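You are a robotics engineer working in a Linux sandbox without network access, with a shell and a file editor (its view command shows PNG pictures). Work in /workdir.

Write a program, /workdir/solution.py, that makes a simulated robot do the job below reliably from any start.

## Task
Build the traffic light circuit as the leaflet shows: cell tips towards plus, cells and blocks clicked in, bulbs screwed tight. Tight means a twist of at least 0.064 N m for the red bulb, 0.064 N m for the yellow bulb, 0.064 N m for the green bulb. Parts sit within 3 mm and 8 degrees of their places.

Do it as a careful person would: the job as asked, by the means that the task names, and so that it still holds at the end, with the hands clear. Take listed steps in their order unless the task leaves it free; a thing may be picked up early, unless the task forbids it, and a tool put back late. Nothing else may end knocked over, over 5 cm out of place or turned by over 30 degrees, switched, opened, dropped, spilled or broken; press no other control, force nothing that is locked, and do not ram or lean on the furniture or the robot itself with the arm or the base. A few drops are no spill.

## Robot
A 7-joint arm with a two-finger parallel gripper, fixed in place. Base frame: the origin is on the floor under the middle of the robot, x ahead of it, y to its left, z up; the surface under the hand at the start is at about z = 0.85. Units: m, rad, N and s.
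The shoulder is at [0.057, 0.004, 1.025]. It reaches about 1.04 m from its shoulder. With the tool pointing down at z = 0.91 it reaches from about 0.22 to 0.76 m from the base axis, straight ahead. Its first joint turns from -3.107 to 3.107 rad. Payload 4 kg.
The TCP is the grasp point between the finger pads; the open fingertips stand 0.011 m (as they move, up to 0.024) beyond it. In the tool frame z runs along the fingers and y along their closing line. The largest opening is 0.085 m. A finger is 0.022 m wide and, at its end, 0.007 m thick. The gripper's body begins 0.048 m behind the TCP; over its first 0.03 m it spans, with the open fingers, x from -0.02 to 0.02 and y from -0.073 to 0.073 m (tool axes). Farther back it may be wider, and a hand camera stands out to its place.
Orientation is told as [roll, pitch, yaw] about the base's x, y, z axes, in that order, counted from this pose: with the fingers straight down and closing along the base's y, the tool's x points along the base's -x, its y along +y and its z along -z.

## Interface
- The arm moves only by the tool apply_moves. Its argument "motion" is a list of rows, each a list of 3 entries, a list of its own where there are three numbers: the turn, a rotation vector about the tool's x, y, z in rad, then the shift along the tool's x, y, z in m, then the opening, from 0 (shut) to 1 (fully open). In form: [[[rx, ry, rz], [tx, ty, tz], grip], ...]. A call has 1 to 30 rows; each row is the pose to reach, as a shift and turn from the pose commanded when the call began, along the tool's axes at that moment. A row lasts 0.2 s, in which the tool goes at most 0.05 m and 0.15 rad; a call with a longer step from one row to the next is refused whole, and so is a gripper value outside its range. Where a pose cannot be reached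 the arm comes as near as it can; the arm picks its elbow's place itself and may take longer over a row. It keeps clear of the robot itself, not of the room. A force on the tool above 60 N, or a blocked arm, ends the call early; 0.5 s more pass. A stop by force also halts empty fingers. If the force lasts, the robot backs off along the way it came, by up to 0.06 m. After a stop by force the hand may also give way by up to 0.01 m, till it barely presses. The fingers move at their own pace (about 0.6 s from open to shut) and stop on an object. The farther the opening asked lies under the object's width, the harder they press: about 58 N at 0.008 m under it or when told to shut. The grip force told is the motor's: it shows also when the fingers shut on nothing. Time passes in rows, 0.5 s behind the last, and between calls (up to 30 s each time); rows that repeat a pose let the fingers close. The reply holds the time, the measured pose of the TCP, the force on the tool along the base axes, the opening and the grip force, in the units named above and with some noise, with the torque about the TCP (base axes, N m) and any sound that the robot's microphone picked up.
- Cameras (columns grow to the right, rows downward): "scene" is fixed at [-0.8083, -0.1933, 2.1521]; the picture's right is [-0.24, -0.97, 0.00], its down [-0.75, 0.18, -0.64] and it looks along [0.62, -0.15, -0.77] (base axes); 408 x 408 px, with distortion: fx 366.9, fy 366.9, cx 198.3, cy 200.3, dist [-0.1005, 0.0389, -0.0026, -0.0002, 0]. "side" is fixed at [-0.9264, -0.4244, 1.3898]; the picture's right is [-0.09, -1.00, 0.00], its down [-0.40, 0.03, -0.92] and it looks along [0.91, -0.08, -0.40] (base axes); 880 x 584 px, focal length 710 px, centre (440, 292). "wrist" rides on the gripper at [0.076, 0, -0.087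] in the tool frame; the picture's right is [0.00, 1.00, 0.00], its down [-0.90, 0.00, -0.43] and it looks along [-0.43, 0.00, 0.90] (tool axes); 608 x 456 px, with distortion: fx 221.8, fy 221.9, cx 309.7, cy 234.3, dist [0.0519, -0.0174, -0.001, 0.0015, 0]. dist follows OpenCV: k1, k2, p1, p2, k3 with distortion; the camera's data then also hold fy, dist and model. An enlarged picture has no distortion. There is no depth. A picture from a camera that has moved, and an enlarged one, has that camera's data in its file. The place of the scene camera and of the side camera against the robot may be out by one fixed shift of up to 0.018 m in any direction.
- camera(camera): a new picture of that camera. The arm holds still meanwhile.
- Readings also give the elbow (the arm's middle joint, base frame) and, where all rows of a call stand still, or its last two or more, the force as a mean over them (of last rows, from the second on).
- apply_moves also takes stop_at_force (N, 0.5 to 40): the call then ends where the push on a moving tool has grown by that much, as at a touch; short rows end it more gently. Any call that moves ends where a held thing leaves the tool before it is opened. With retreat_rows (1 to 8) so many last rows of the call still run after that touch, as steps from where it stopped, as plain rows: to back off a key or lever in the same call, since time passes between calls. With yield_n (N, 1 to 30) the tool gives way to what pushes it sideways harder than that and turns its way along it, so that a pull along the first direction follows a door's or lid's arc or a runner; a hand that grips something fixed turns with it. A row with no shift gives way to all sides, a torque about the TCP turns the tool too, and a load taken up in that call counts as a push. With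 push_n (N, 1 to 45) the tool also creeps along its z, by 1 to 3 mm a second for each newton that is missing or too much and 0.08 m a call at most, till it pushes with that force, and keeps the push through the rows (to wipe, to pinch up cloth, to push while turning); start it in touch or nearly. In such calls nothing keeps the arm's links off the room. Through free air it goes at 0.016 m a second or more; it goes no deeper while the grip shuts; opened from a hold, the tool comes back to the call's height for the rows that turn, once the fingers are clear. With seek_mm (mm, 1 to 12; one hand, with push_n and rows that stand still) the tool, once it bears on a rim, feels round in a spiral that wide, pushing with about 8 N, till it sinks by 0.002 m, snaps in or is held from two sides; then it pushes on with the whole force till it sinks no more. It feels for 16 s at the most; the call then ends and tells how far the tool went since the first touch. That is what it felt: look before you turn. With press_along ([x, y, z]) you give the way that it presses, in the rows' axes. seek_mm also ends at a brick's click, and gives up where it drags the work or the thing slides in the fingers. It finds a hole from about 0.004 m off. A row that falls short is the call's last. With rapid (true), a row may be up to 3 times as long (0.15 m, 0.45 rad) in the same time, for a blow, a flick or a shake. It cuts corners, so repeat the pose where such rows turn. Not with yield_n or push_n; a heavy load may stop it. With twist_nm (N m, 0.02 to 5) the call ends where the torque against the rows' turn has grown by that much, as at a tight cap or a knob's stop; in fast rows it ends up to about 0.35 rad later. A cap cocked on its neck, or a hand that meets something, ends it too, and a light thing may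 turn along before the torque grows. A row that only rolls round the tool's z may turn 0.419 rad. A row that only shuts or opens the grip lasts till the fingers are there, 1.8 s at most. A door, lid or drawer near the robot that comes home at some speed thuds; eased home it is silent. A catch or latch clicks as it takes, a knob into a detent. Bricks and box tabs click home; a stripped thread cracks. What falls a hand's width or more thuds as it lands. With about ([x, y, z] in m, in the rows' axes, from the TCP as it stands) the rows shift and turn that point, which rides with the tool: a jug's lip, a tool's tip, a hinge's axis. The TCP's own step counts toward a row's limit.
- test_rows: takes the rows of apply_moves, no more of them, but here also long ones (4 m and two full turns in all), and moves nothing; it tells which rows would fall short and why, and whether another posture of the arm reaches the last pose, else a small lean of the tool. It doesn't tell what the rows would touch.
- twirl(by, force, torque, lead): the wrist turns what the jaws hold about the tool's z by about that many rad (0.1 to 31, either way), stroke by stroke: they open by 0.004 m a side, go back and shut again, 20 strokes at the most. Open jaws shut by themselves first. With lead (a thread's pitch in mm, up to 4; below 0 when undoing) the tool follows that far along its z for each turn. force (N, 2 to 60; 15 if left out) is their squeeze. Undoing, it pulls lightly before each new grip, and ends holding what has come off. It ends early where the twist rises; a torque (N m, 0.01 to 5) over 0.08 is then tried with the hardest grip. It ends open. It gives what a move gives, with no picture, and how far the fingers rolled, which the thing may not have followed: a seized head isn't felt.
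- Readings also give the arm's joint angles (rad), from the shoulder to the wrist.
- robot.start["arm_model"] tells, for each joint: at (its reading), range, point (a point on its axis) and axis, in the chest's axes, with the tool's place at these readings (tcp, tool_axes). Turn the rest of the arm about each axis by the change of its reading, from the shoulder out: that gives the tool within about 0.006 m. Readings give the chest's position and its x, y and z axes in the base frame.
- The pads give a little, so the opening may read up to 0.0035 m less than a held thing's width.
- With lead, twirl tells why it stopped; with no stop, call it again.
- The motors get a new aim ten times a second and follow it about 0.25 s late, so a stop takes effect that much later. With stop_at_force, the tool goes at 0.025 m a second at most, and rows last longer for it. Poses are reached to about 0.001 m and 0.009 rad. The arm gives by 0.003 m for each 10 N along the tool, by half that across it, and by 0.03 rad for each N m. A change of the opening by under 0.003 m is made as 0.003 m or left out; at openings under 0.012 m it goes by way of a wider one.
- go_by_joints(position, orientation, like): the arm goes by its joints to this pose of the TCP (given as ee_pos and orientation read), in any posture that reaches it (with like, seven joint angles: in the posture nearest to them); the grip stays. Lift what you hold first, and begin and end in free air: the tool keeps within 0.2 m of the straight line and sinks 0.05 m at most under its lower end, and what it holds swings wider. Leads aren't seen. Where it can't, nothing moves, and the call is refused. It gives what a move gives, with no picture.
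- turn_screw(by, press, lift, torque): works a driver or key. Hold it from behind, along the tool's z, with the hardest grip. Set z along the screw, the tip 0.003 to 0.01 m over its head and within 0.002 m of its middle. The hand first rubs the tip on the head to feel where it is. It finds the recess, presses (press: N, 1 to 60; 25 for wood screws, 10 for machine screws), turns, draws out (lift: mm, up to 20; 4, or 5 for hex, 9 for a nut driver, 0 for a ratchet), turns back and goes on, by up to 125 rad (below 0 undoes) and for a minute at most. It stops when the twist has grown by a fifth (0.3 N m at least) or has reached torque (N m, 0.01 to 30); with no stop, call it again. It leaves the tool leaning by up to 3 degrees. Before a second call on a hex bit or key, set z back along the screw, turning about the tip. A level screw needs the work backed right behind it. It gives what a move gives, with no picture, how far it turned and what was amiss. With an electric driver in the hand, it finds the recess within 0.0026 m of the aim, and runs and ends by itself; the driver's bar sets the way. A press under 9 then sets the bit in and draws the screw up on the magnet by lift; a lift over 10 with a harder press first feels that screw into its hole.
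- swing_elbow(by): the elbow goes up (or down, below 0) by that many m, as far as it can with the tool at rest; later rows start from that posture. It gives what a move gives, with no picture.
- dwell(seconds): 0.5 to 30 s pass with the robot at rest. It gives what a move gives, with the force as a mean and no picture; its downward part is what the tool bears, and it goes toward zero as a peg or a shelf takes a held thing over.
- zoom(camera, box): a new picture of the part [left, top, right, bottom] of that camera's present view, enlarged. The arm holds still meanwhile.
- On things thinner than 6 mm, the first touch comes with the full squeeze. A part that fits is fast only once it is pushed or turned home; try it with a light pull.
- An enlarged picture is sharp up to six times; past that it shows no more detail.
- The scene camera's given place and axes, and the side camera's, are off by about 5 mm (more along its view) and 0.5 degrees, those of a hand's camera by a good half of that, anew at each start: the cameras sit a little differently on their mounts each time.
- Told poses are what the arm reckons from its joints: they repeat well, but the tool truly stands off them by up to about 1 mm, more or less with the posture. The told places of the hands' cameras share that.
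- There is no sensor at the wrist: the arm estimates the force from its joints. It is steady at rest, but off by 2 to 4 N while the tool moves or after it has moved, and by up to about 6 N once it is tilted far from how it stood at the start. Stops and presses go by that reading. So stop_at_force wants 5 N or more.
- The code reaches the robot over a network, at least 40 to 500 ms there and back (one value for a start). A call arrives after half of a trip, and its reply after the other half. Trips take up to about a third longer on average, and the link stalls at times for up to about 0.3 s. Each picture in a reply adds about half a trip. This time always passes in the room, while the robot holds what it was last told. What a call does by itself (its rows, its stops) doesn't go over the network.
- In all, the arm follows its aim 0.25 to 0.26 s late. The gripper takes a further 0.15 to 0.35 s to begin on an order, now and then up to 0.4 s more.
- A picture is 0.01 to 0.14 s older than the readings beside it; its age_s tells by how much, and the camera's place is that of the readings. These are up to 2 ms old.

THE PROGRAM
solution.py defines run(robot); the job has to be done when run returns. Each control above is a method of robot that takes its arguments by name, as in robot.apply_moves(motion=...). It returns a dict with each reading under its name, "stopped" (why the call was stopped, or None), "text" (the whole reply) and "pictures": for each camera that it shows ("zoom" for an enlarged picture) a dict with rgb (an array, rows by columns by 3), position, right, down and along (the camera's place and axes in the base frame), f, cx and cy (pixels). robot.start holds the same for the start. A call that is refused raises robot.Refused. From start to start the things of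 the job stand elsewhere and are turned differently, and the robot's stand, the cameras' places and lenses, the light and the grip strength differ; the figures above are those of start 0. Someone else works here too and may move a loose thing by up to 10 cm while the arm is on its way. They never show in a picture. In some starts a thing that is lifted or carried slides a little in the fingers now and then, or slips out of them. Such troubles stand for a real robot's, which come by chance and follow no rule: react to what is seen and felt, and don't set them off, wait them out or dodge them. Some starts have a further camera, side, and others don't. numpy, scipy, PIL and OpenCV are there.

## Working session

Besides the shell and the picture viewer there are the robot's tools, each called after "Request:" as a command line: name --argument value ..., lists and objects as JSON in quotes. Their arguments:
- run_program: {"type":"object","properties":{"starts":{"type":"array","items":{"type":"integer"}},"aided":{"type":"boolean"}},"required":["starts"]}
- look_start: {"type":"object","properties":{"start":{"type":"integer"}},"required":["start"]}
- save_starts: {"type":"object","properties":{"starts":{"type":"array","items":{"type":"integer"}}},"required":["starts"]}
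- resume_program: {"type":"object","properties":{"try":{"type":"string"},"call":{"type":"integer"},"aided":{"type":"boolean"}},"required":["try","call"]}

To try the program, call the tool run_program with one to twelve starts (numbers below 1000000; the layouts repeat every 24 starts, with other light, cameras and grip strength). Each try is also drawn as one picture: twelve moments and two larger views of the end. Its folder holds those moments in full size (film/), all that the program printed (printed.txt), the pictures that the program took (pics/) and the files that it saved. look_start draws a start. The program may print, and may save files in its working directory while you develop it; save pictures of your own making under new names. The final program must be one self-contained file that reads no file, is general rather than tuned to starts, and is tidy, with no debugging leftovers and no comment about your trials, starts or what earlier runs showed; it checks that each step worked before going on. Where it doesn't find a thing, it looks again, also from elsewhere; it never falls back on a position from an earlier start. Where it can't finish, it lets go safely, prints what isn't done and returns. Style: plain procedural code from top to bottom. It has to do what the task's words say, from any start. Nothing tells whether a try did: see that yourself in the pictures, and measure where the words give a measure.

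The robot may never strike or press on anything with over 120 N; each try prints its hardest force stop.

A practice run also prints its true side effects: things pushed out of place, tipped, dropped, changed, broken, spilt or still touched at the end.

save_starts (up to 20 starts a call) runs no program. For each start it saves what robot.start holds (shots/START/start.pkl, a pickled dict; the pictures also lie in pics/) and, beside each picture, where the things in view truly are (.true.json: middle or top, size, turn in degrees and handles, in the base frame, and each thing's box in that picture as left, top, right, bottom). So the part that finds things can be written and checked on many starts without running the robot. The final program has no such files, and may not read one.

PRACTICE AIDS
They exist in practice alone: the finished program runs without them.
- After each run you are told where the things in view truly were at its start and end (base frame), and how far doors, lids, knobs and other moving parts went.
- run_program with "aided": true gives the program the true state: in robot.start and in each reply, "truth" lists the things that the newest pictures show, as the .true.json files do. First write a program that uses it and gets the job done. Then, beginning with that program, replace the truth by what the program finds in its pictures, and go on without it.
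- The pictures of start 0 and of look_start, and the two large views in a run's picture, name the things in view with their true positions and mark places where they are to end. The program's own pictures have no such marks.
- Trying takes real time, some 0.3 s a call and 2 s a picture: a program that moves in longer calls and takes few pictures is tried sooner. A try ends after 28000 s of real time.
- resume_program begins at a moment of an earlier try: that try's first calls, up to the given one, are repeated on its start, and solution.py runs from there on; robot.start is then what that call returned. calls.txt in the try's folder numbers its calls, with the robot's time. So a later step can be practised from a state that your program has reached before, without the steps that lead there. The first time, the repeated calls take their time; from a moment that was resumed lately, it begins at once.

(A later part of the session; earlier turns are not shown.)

```bash
cd /workdir && ls && cat build.py && cat src/10_base.py src/20_arm.py src/30_pictures.py
```

```text
__pycache__
build.py
chk.sh
data
devlib.py
lib.py
main.py
mont.py
pics
runs
shots
solution.py
src
start0
t_board.py
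t_dims.py
t_find.py
t_parts.py
tr.py
import glob,sys
src=''.join(open(f).read() for f in sorted(glob.glob('/workdir/src/*.py'))).rstrip()+'\n'
open('/workdir/main.py','w').write(src)
if 'final' in sys.argv: open('/workdir/solution.py','w').write(src)
"""Builds the traffic light circuit: cells, fuse, bulb holders, bulbs, button blocks.

Every part is found by fitting its shape to wrist camera pictures. Parts that lie on their
side are first stood up in the holes of a tray; all are then taken from above and put in.
Lengths are in metres. A pose is a pair (position, rotation matrix) in the base frame.
"""
from itertools import product
from types import SimpleNamespace as Record

import cv2
import numpy as np
from scipy import ndimage
from scipy.optimize import least_squares
from scipy.spatial.transform import Rotation

MM = 0.001
DEG = np.pi / 180
X, Y, Z = np.eye(3)


class Trouble(Exception):
    """A step did not work; the text says what was seen or felt."""


# ---------------------------------------------------------------- geometry

def turn(vector):
    return Rotation.from_rotvec(vector).as_matrix()


def turn_of(matrix):
    return Rotation.from_matrix(matrix).as_rotvec()


def length(vector):
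    return np.linalg.norm(vector, axis=-1)


def unit(vector):
    return vector / np.maximum(length(vector), 1e-12)[..., None]


def wrap(angle):
    return (angle + np.pi) % (2 * np.pi) - np.pi


def place(pose, points):
    return np.asarray(points) @ pose[1].T + pose[0]


def chain(outer, inner):
    return place(outer, inner[0]), outer[1] @ inner[1]


def invert(pose):
    return -pose[1].T @ pose[0], pose[1].T


def shifted(pose, shift):
    return pose[0] + shift, pose[1]


def apart(a, b):
    """Distance and angle between two poses."""
    return length(a[0] - b[0]), length(turn_of(a[1].T @ b[1]))


def level_pose(x, y, z, yaw):
    return np.array([x, y, z]), turn(Z * yaw)


def yaw_of(pose):
    return np.arctan2(pose[1][1, 0], pose[1][0, 0])


def grid(*axes):
    return np.stack(np.meshgrid(*axes, indexing="ij"), -1).reshape(-1, len(axes))


# ---------------------------------------------------------------- arm

DOWN = np.diag([-1.0, 1.0, -1.0])
FULL_GAP = 0.085


def read_arm(start):
    model = start["arm_model"]
    chest = np.array(start["chest position"]), np.array(start["chest axes"]).T
    points = place(chest, model["point"])
    return Record(at=np.array(model["at"]), limits=np.array(model["range"]), points=points,
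                  axes=unit(np.array(model["axis"]) @ chest[1].T), shoulder=points[0] * [1, 1, 0],
                  tool=(place(chest, model["tcp"]), tool_pose(start)[1]))


def tool_pose(reply):
    return np.array(reply["ee_pos"]), Rotation.from_euler("xyz", reply["orientation"]).as_matrix() @ DOWN


def forward(arm, joints):
    """Tool pose and Jacobian at these joint angles."""
    pose, points, axes = (np.zeros(3), np.eye(3)), [], []
    for point, axis, step in zip(arm.points, arm.axes, turn(arm.axes * (joints - arm.at)[:, None])):
        points.append(place(pose, point))
        axes.append(pose[1] @ axis)
        pose = chain(pose, (point - step @ point, step))
    tool = chain(pose, arm.tool)
    return tool, np.vstack([np.cross(axes, tool[0] - points).T, np.transpose(axes)])


def azimuth(arm, point):
    return np.arctan2(*(point - arm.shoulder)[1::-1])


def posture(arm, pose):
    """Joint angles with the elbow up that reach the pose with some room to spare, or None."""
    wrist = pose[0] - 0.31 * pose[1][:, 2]
    joints = np.array([azimuth(arm, wrist), 0.5, 0.0, 1.5, 0.0, 1.14, 0.0])
    joints[6] = wrap(joints[0] - yaw_of(pose)) * -1
    free = [0, 1, 3, 4, 5, 6]
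    for _ in range(30):
        tool, jacobian = forward(arm, joints)
        error = np.r_[pose[0] - tool[0], turn_of(pose[1] @ tool[1].T)]
        if length(error) < 1e-3:
            break
        part = jacobian[:, free]
        step = np.linalg.solve(part.T @ part + 1e-5 * np.eye(6), part.T @ error)
        joints[free] += step * min(1.0, 0.5 / np.abs(step).max())
    else:
        return None
    joints = wrap(joints)
    spare = np.minimum(joints - arm.limits[:, 0], arm.limits[:, 1] - joints)
    return joints if spare.min() > 0.1 and joints[3] > 0.25 and joints[5] > 0.25 else None


def keep(job, reply):
    """Takes over the readings of a reply."""
    job.reply = reply
    job.tool = tool_pose(reply)
    job.gap = reply["finger_gap"]
    job.sounds += str(reply.get("heard", ""))
    return reply


def follow(job, poses, hold=0, **options):
    """Runs through the poses, a row each; False if the move was stopped."""
    poses = list(poses) + [poses[-1]] * hold
    origin = job.tool
    for first in range(0, len(poses), 30):
        steps = [chain(invert(origin), pose) for pose in poses[first:first + 30]]
        rows = [[turn_of(step[1]).tolist(), step[0].tolist(), job.opening / FULL_GAP] for step in steps]
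        if keep(job, job.robot.apply_moves(motion=rows, **options))["stopped"]:
            return False
        origin = poses[first:first + 30][-1]
    return True


def between(a, b, stride=0.04, swing=0.13):
    """Poses on the straight way from a (left out) to b."""
    distance, angle = apart(a, b)
    count = int(max(distance / stride, angle / swing)) + 1
    spin = turn_of(a[1].T @ b[1])
    return [(a[0] + (b[0] - a[0]) * k, a[1] @ turn(spin * k)) for k in np.arange(1, count + 1) / count]


def move(job, pose, stride=0.04, hold=0, **options):
    return follow(job, between(job.tool, pose, stride), hold, **options)


def set_opening(job, opening):
    job.opening = float(np.clip(opening, 0.0, FULL_GAP))
    follow(job, [job.tool])


def go_by_joints(job, pose, joints):
    angles = Rotation.from_matrix(pose[1] @ DOWN).as_euler("xyz")
    keep(job, job.robot.go_by_joints(position=pose[0].tolist(), orientation=angles.tolist(), like=joints.tolist()))


def swing_path(job, start, goal, joints):
    """Poses from start round the shoulder to goal, turned the way that the joints allow."""
    arm, now = job.arm, np.array(job.reply["joint angles"])
    radii = [length((pose[0] - arm.shoulder)[:2]) for pose in (start, goal)]
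    angles = [azimuth(arm, pose[0]) for pose in (start, goal)]
    slips = [turn_of(forward(arm, q)[0][1].T @ pose[1]) for q, pose in ((now, start), (joints, goal))]
    fine = [start]
    for k in np.linspace(0, 1, 121)[1:]:
        radius, angle, height, slip = (a + (b - a) * k for a, b in (radii, angles, (start[0][2], goal[0][2]), slips))
        position = arm.shoulder + [radius * np.cos(angle), radius * np.sin(angle), height]
        fine.append((position, forward(arm, now + (joints - now) * k)[0][1] @ turn(slip)))
    steps = [max(np.array(apart(a, b)) / (0.04, 0.13)) for a, b in zip(fine, fine[1:])]
    path, last, total = [], start, 0.0
    for pose, step, after in zip(fine[1:], steps, steps[1:] + [2.0]):
        total += step
        if total + after > 1:
            path += between(last, pose, 0.045, 0.14)
            last, total = pose, 0.0
    return path


# ---------------------------------------------------------------- pictures

def camera_pose(picture):
    """The told pose of a picture's camera; the columns are right, down and along."""
    axes = Rotation.from_matrix(np.column_stack([picture[key] for key in ("right", "down", "along")]))
    return np.array(picture["position"], float), axes.as_matrix()


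def make_view(job, picture):
    told = camera_pose(picture)
    return Record(rgb=np.asarray(picture["rgb"]), told=told, pose=chain(told, job.mount_error),
                  focal=np.array([picture["f"], picture.get("fy", picture["f"])]),
                  centre=np.array([picture["cx"], picture["cy"]]) - 0.5, dist=picture.get("dist"),
                  tool=chain(told, invert(job.mount)), gap=job.gap)


def project(view, points):
    """Pixels (column, row) and depths of points."""
    local = (np.asarray(points) - view.pose[0]) @ view.pose[1]
    flat = local[..., :2] / np.maximum(local[..., 2:], 1e-3)
    if view.dist is not None:
        k1, k2, p1, p2 = view.dist[:4]
        x, y = flat[..., 0], flat[..., 1]
        r2 = np.minimum(x * x + y * y, 3.5)
        skew = np.stack([2 * p1 * x * y + p2 * (r2 + 2 * x * x), p1 * (r2 + 2 * y * y) + 2 * p2 * x * y], -1)
        flat = flat * (1 + k1 * r2 + k2 * r2 * r2)[..., None] + skew
    return flat * view.focal + view.centre, local[..., 2]


def sample(image, pixels, outside=0):
    """The image's values at an array of pixels, shaped rows by columns by 2."""
    pixels = np.clip(pixels, -9, 9000).astype(np.float32)
    return cv2.remap(image, pixels, None, cv2.INTER_LINEAR, borderValue=(outside,) * 4)


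def in_sight(view, points):
    """Pixels of points, and whether each lies in the picture, above the fingers."""
    pixels, depths = project(view, points)
    inside = (pixels > 1).all(-1) & (pixels < np.array(view.rgb.shape[1::-1]) - 2).all(-1) & (depths > 0.02)
    rays = (np.asarray(points) - view.told[0]) @ view.tool[1]
    return pixels, inside & (rays[..., 0] > -0.52 * rays[..., 2])


def plane_points(pose, half, step):
    """A grid on the pose's x-y plane; columns run along its x and rows along its y."""
    x, y = np.meshgrid(*(np.arange(-round(h / step), round(h / step) + 1) * step for h in half))
    return place(pose, np.stack([x, y, 0 * x], -1))


def from_above(view, points, image=None):
    """The picture laid onto a grid of points, NaN where it does not show them."""
    pixels, seen = in_sight(view, points)
    values = sample(view.rgb if image is None else image, pixels).astype(np.float32)
    values[~seen] = np.nan
    return values


def wide_picture(job):
    return make_view(job, job.robot.camera(camera="wrist")["pictures"]["wrist"])


def close_picture(job, point, radius):
    """An enlarged picture that holds a ball of this radius round the point."""
    lens = job.lens
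    lens.pose = chain(chain(job.tool, job.mount), job.mount_error)
    pixels, _ = project(lens, point + radius * unit(grid(*[[-1.0, 0.0, 1.0]] * 3)))
    size = np.array(lens.rgb.shape[1::-1], float)
    half = size * np.clip((np.ptp(pixels, axis=0) / size).max(), 1 / 6, 0.9) / 2
    middle = np.clip((pixels.min(0) + pixels.max(0)) / 2, half, size - half)
    reply = job.robot.zoom(camera="wrist", box=np.r_[middle - half, middle + half].tolist())
    return make_view(job, reply["pictures"]["zoom"])


def lookout(job, angle, radius, height, lean=25 * DEG, twist=0.0):
    """The tool pose that has the camera at these polar coordinates round the shoulder."""
    axes = turn(Z * angle) @ turn(Y * -lean) @ turn(Z * (np.pi + twist)) @ DOWN
    eye = job.arm.shoulder + [radius * np.cos(angle), radius * np.sin(angle), height]
    return eye - axes @ job.mount[0], axes


def open_job(robot):
    start = robot.start
    job = Record(robot=robot, arm=read_arm(start), sounds="", opening=FULL_GAP, mount_error=(np.zeros(3), np.eye(3)))
    keep(job, start)
    picture = start["pictures"]["wrist"]
    job.mount = chain(invert(job.tool), camera_pose(picture))
    job.lens = make_view(job, picture)
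    return job
```

```bash
cd /workdir && cat src/35_colours.py src/40_boards.py src/45_trays.py
```

```text
# ---------------------------------------------------------------- colours

def ramp(values, zero, one):
    return np.clip((values - zero) / (one - zero), 0, 1)


def colours_of(rgb, balance):
    """For each colour's name, how much each pixel has it, from 0 to 1."""
    smooth = cv2.GaussianBlur(rgb.astype(np.float32), (0, 0), 0.8) * balance
    hue, strength, light = cv2.split(cv2.cvtColor(smooth, cv2.COLOR_RGB2HSV))
    strength = strength * light / (light + 4)

    def tint(low, high, soft):
        return ramp(np.abs((hue - (low + high) / 2 + 180) % 360 - 180), (high - low) / 2 + soft, (high - low) / 2)

    level = light / np.clip(np.percentile(light[::8, ::8], 75), 120, 190)
    grey = ramp(strength, 0.26, 0.16)
    gold = tint(36, 54, 4) * ramp(strength + (hue - 40) / 50, 0.56, 0.68)
    return {"red": tint(-12, 8, 8) * ramp(strength, 0.4, 0.54) * ramp(light, 40, 65),
            "yellow": gold * ramp(light, 40, 70),
            "green": tint(100, 158, 15) * ramp(strength, 0.15, 0.3),
            "teal": tint(180, 206, 8) * ramp(strength, 0.15, 0.28),
            "blue": tint(215, 235, 8) * ramp(strength, 0.3, 0.45),
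            "black": ramp(level, 0.64, 0.52) * ramp(strength + 0.5 * np.minimum(level, 0.42), 0.42, 0.33),
            "white": grey * ramp(level, 0.5, 0.7),
            "metal": grey,
            "dim": ramp(level + 0.5 * strength, 0.72, 0.55),
            "table": tint(29.5, 41, 3) * ramp(strength - 0.1 * level, 0.1, 0.16) * ramp(strength, 0.54, 0.46),
            "wood": tint(27, 39, 5) * ramp(strength, 0.14, 0.22) * ramp(light, 25, 45) * (1 - gold)}


def white_balance(views, board):
    points = plane_points(board, (0.11, 0.09), 3 * MM)
    white = np.nanmedian([from_above(view, points) for view in views], axis=(0, 1, 2))
    return (white.mean() / white).astype(np.float32)


# ---------------------------------------------------------------- fitting

def nudged(pose, change):
    """The pose shifted by change[:3] and turned about its own origin by change[3:]."""
    return pose[0] + change[:3], turn(change[3:]) @ pose[1]


def misses(pose, marks):
    """How far the model's points lie from where they were seen, across their edges."""
    found = []
    for mark in marks:
        pixels, depths = project(mark.view, place(pose, mark.points))
        found.append(((pixels - mark.pixels) * mark.normals).sum(-1) * depths / mark.view.focal[0])
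    return np.concatenate(found)


def solve(residuals, spread, slack):
    """The change that makes the residuals small; spread tells how far each entry may be off."""
    spread, change = np.asarray(spread, float), np.zeros(len(spread))
    for _ in range(4):
        now = residuals(change * spread)
        slopes = np.stack([residuals((change + 1e-3 * step) * spread) - now for step in np.eye(len(spread))], 1) * 1e3
        weighed = slopes.T / (slack ** 2 + now ** 2) / 4
        change -= np.linalg.solve(weighed @ slopes + np.eye(len(spread)), weighed @ now + change)
    return change * spread


def peaks(response):
    """Place (in samples from the middle) and height of the highest value in each row."""
    best = np.clip(response.argmax(1), 1, response.shape[1] - 2)
    left, top, right = (response[np.arange(len(best)), best + k] for k in (-1, 0, 1))
    fine = np.clip((right - left) / np.maximum(2 * (2 * top - left - right), 1e-9), -1, 1)
    return best + fine - (response.shape[1] - 1) / 2, top


def dots_along(segments, step=3 * MM):
    """Points on segments (x, y, x, y in mm), and the direction across each."""
    points, across = [], []
    for a, b in np.reshape(segments, (-1, 2, 2)) * MM:
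        way = unit(b - a)
        for run in np.arange(step, length(b - a) - step + 1e-6, step):
            points.append([*(a + run * way), 0.0])
            across.append([way[1], -way[0], 0.0])
    return np.array(points), np.array(across)


def outline(x, y, half_x, half_y):
    corners = [(x + a * half_x, y + b * half_y) for a, b in ((-1, -1), (1, -1), (1, 1), (-1, 1))]
    return [corners[k - 1] + corners[k] for k in range(4)]


def flat_marks(view, pose, points, across, found):
    """Marks for points of a flat model that were seen shifted across by found."""
    spots = place(pose, points + across * found[:, None])
    pixels, _ = project(view, spots)
    along = unit(project(view, spots + np.cross(Z, across) @ pose[1].T * MM)[0] - pixels)
    return Record(view=view, points=points, pixels=pixels, normals=along[:, ::-1] * [1, -1])


# ---------------------------------------------------------------- circuit board

TABLE, TRAY_TOP, BOARD_TOP = 0.850, 0.868, 0.871
BOARD_HALF, TRAY_HALF = np.array([120, 100]) * MM, np.array([130, 115]) * MM
COLUMNS = {"red": -85, "yellow": -25, "green": 35, "blue": 95}
HOLDER_ROW, BUTTON_ROW, CELL_ROW = -2, -58, 68
BLOCK_PLACES = [(x, HOLDER_ROW) for x in COLUMNS.values()] + [(x, BUTTON_ROW) for x in (-85, -25, 35)]
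WIRES = [(-108, 68, -66, 68), (66, 68, 95, 68), (-108, 34, -108, 68), (-108, 34, 35, 34), (-85, -88, 95, -88),
         (95, 20, 95, 68), (95, -88, 95, -24)]
WIRES += [(x, a, x, b) for x in (-85, -25, 35) for a, b in ((20, 34), (-36, -24), (-88, -80))]
PRINT = WIRES + [side for x, y in BLOCK_PLACES for side in outline(x, y - 0.1, 13.95, 21.8)]


def board_template(step):
    """The board's look from above, on a square grid, and the mask of the board in it."""
    fine = np.zeros((321, 321), np.float32)
    cv2.rectangle(fine, (160 - 116, 160 - 96), (160 + 116, 160 + 96), 1.0, -1)
    cv2.rectangle(fine, (160 - 60, 160 + 51), (160 + 60, 160 + 85), 0.0, -1)
    for line in np.array(WIRES) + 160:
        cv2.line(fine, tuple(line[:2]), tuple(line[2:]), 0.0, 2)
    for (x, y), side in product(BLOCK_PLACES, (-9, 9)):
        cv2.circle(fine, (160 + x, 160 + y + side), 4, 0.3, -1)
    size = 2 * round(0.16 / step) + 1
    return cv2.resize(fine, (size, size), interpolation=cv2.INTER_AREA)


def best_match(pairs, yaws):
    """Score, offset in cells from the middle, and yaw at which the templates fit their pictures best."""
    best = -np.inf, None, None
    for yaw in yaws:
        scores = 0
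        for picture, template in pairs:
            spin = cv2.getRotationMatrix2D(((len(template) - 1) / 2,) * 2, -yaw / DEG, 1)
            turned = cv2.warpAffine(template, spin, template.shape)
            scores = scores + cv2.filter2D(picture, -1, turned, borderType=cv2.BORDER_CONSTANT)
        _, score, _, cell = cv2.minMaxLoc(scores)
        if score > best[0]:
            best = score, np.array(cell) - (np.array(scores.shape[::-1]) - 1) / 2, yaw
    return best


def spot_board(job, views):
    """The rough pose of the circuit board in far pictures, and how well it matches (up to 1)."""
    step, origin = 4 * MM, job.arm.shoulder + Z * BOARD_TOP
    points = plane_points((origin, np.eye(3)), (0.9, 0.9), step)
    rgb = middle_of([from_above(view, points) for view in views])
    pale = np.clip(rgb[..., 2] / np.maximum(rgb[..., 0], 60), 0, 0.9) * np.clip(rgb[..., 2] / 120, 0, 1)
    template = board_template(step)
    template -= cv2.GaussianBlur(template, (0, 0), 3)
    template /= np.maximum(template, 0).sum()
    score, cell, yaw = best_match([(np.nan_to_num(pale, nan=0.3), template)], np.arange(0, 360, 3) * DEG)
    return level_pose(*(origin[:2] + cell * step), BOARD_TOP, yaw), score


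def middle_of(layers):
    """The median over layers that leaves NaN out."""
    ranked = np.sort(layers, axis=0)
    count = np.isfinite(ranked).sum(0, keepdims=True)
    return np.take_along_axis(ranked, np.maximum(count - 1, 0) // 2, 0)[0]


def print_marks(view, pose, reach):
    """Where the board's printed lines are seen, within reach of where the pose has them."""
    points, across = dots_along(PRINT)
    step, side = 0.25 * MM, 10
    offsets = np.arange(-round(reach / step) - side, round(reach / step) + side + 1) * step
    rgb = from_above(view, place(pose, points[:, None] + across[:, None] * offsets[:, None]))
    light = ndimage.gaussian_filter1d(rgb[..., 2], 2, axis=1)
    left, middle, right = light[:, :-2 * side], light[:, side:-side], light[:, 2 * side:]
    even = np.abs(left - right) < 0.25 * np.maximum(left, right)
    found, depth = peaks(np.where(even, 1 - 2 * middle / (left + right + 20), 0))
    good = (depth > 0.25) & np.isfinite(light).all(1)
    return flat_marks(view, pose, points[good], across[good], found[good] * step)


def calibrate(job, views, board):
    """Finds the board's pose together with the error of the wrist camera's told place."""
    for reach in (8 * MM, 5 * MM, 3 * MM, 2 * MM):
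        marks = [print_marks(view, board, reach) for view in views]
        before = job.mount_error

        def residuals(change):
            job.mount_error = nudged(before, change[6:])
            for view in views:
                view.pose = chain(view.told, job.mount_error)
            return misses(nudged(board, change[:6]), marks)

        change = solve(residuals, [0.01, 0.01, 0.002, 1e-3, 1e-3, 0.05] + [0.004] * 3 + [0.01] * 3, reach / 6)
        left = residuals(change)
        board = nudged(board, change[:6])
    return board, left


# ---------------------------------------------------------------- trays

TRAY_RIM = outline(0, 0, *TRAY_HALF / MM)
PLUG_TRAY = Record(blocks=grid([-80, 0, 80], [-55, 55], [0]) * MM, bulbs=[], nubs=[], turns=180)
BULB_TRAY = Record(blocks=grid([80], [-55], [0]) * MM, bulbs=grid([-80, 0, 80], [60], [0]) * MM,
                   nubs=grid([-105, -65, -25, 15], [-70, -40], [0]) * MM, turns=360)


def holes_of(plan):
    """Middles and radii of a tray's holes."""
    pins = [spot + Y * side * 9.5 * MM for spot in plan.blocks for side in (-1, 1)]
    return [*pins, *plan.bulbs], [3 * MM] * len(pins) + [7.5 * MM] * len(plan.bulbs)


def rim_marks(view, pose, reach):
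    """Where the tray's upper edges are seen."""
    points, across = dots_along(TRAY_RIM, 5 * MM)
    step = 0.4 * MM
    offsets = np.arange(-round(reach / step) - 1, round(reach / step) + 2) * step
    rgb = from_above(view, place(pose, points[:, None] + across[:, None] * offsets[:, None]))
    rgb = np.log(ndimage.gaussian_filter1d(rgb, 1.5, axis=1) + 25)
    found, strength = peaks(np.nan_to_num(length(rgb[:, 2:] - rgb[:, :-2])))
    good = (strength > 0.025) & np.isfinite(rgb).all((1, 2))
    return flat_marks(view, pose, points[good], across[good], found[good] * step)


def fit_flat(marker, views, pose, reaches):
    """Slides and turns a level thing onto its marks; also tells how many of them it then matches."""
    for reach in reaches:
        marks = [marker(view, pose, reach) for view in views]
        pose = nudged(pose, solve(lambda change: misses(nudged(pose, change), marks), (0.01, 0.01, 0, 0, 0, 0.1), reach / 4))
    return pose, int((np.abs(misses(pose, marks)) < 0.6 * MM).sum())


def covers(pose, half, points):
    return (np.abs((points - pose[0]) @ pose[1][:, :2]) < half).all(-1)


def spot_trays(job, views):
    """The two trays, found by their rims, their wood and their holes, or None."""
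    step, origin = 2.5 * MM, job.board[0] * [1, 1, 0] + Z * TRAY_TOP
    points = plane_points((origin, np.eye(3)), (0.55, 0.55), step)
    tones = [np.log(from_above(view, points, cv2.GaussianBlur(view.rgb, (0, 0), 0.8)) + 25) for view in views]
    edges = middle_of([length(length(np.stack(np.gradient(tone, axis=(0, 1)), -1))) for tone in tones])
    edges = ramp(np.nan_to_num(edges), 0.03, 0.12)
    wood = np.nan_to_num(middle_of([from_above(view, points, colour_map(job, view, "wood")) for view in views]), nan=0.7)
    dips = np.nan_to_num(middle_of([cv2.GaussianBlur(tone[..., 0], (0, 0), 3) - tone[..., 0] for tone in tones]))
    spots = np.maximum(ramp(dips, 0.04, 0.16), 0.7 - 0.7 * wood)
    wood[covers(job.board, BOARD_HALF, points)] = -5
    cells = plane_points((np.zeros(3), np.eye(3)), (0.18, 0.18), step)
    face = (np.abs(cells[..., :2]) < TRAY_HALF).all(-1).astype(np.float32)
    rim = length(np.stack(np.gradient(face), -1))
    trays = []
    for plan in (BULB_TRAY, PLUG_TRAY):
        holes = sum(length(cells - spot) < 2 * MM for spot in [*holes_of(plan)[0], *plan.nubs]).astype(np.float32)
        pairs = [(edges, rim / rim.sum()), (wood, 2 * face / face.sum()), (spots, holes / holes.sum())]
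        score, cell, yaw = best_match(pairs, np.arange(0, plan.turns, 2) * DEG)
        if score < 2.3:
            return None
        pose, _ = fit_flat(rim_marks, views, level_pose(*(origin[:2] + cell * step), TRAY_TOP, yaw), (4 * MM, 3 * MM, 2 * MM))
        trays.append(Record(pose=pose, plan=plan, score=score))
        wood[covers(pose, TRAY_HALF, points)] = -5
    return trays


def hole_marks(view, tray, pose, reach):
    """Where the tray's open holes are seen."""
    points, across, found, step = [], [], [], 0.25 * MM
    for middle, radius in zip(*holes_of(tray.plan)):
        cells = plane_points((np.zeros(3), np.eye(3)), (radius + 2.5 * MM,) * 2, step)
        disc = np.where(length(cells) < radius, 0, 1).astype(np.float32)
        patch = from_above(view, plane_points((place(pose, middle), pose[1]), (radius + 2.5 * MM + reach,) * 2, step))[..., 0]
        if np.isfinite(patch).all():
            _, score, _, cell = cv2.minMaxLoc(cv2.matchTemplate(np.minimum(patch, 0.8 * np.median(patch)), disc, cv2.TM_CCOEFF_NORMED))
            if score > 0.75:
                points += [middle, middle]
                across += [X, Y]
                found += list(np.array(cell) * step - reach)
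    return flat_marks(view, pose, np.reshape(points, (-1, 3)), np.reshape(across, (-1, 3)), np.array(found))
```

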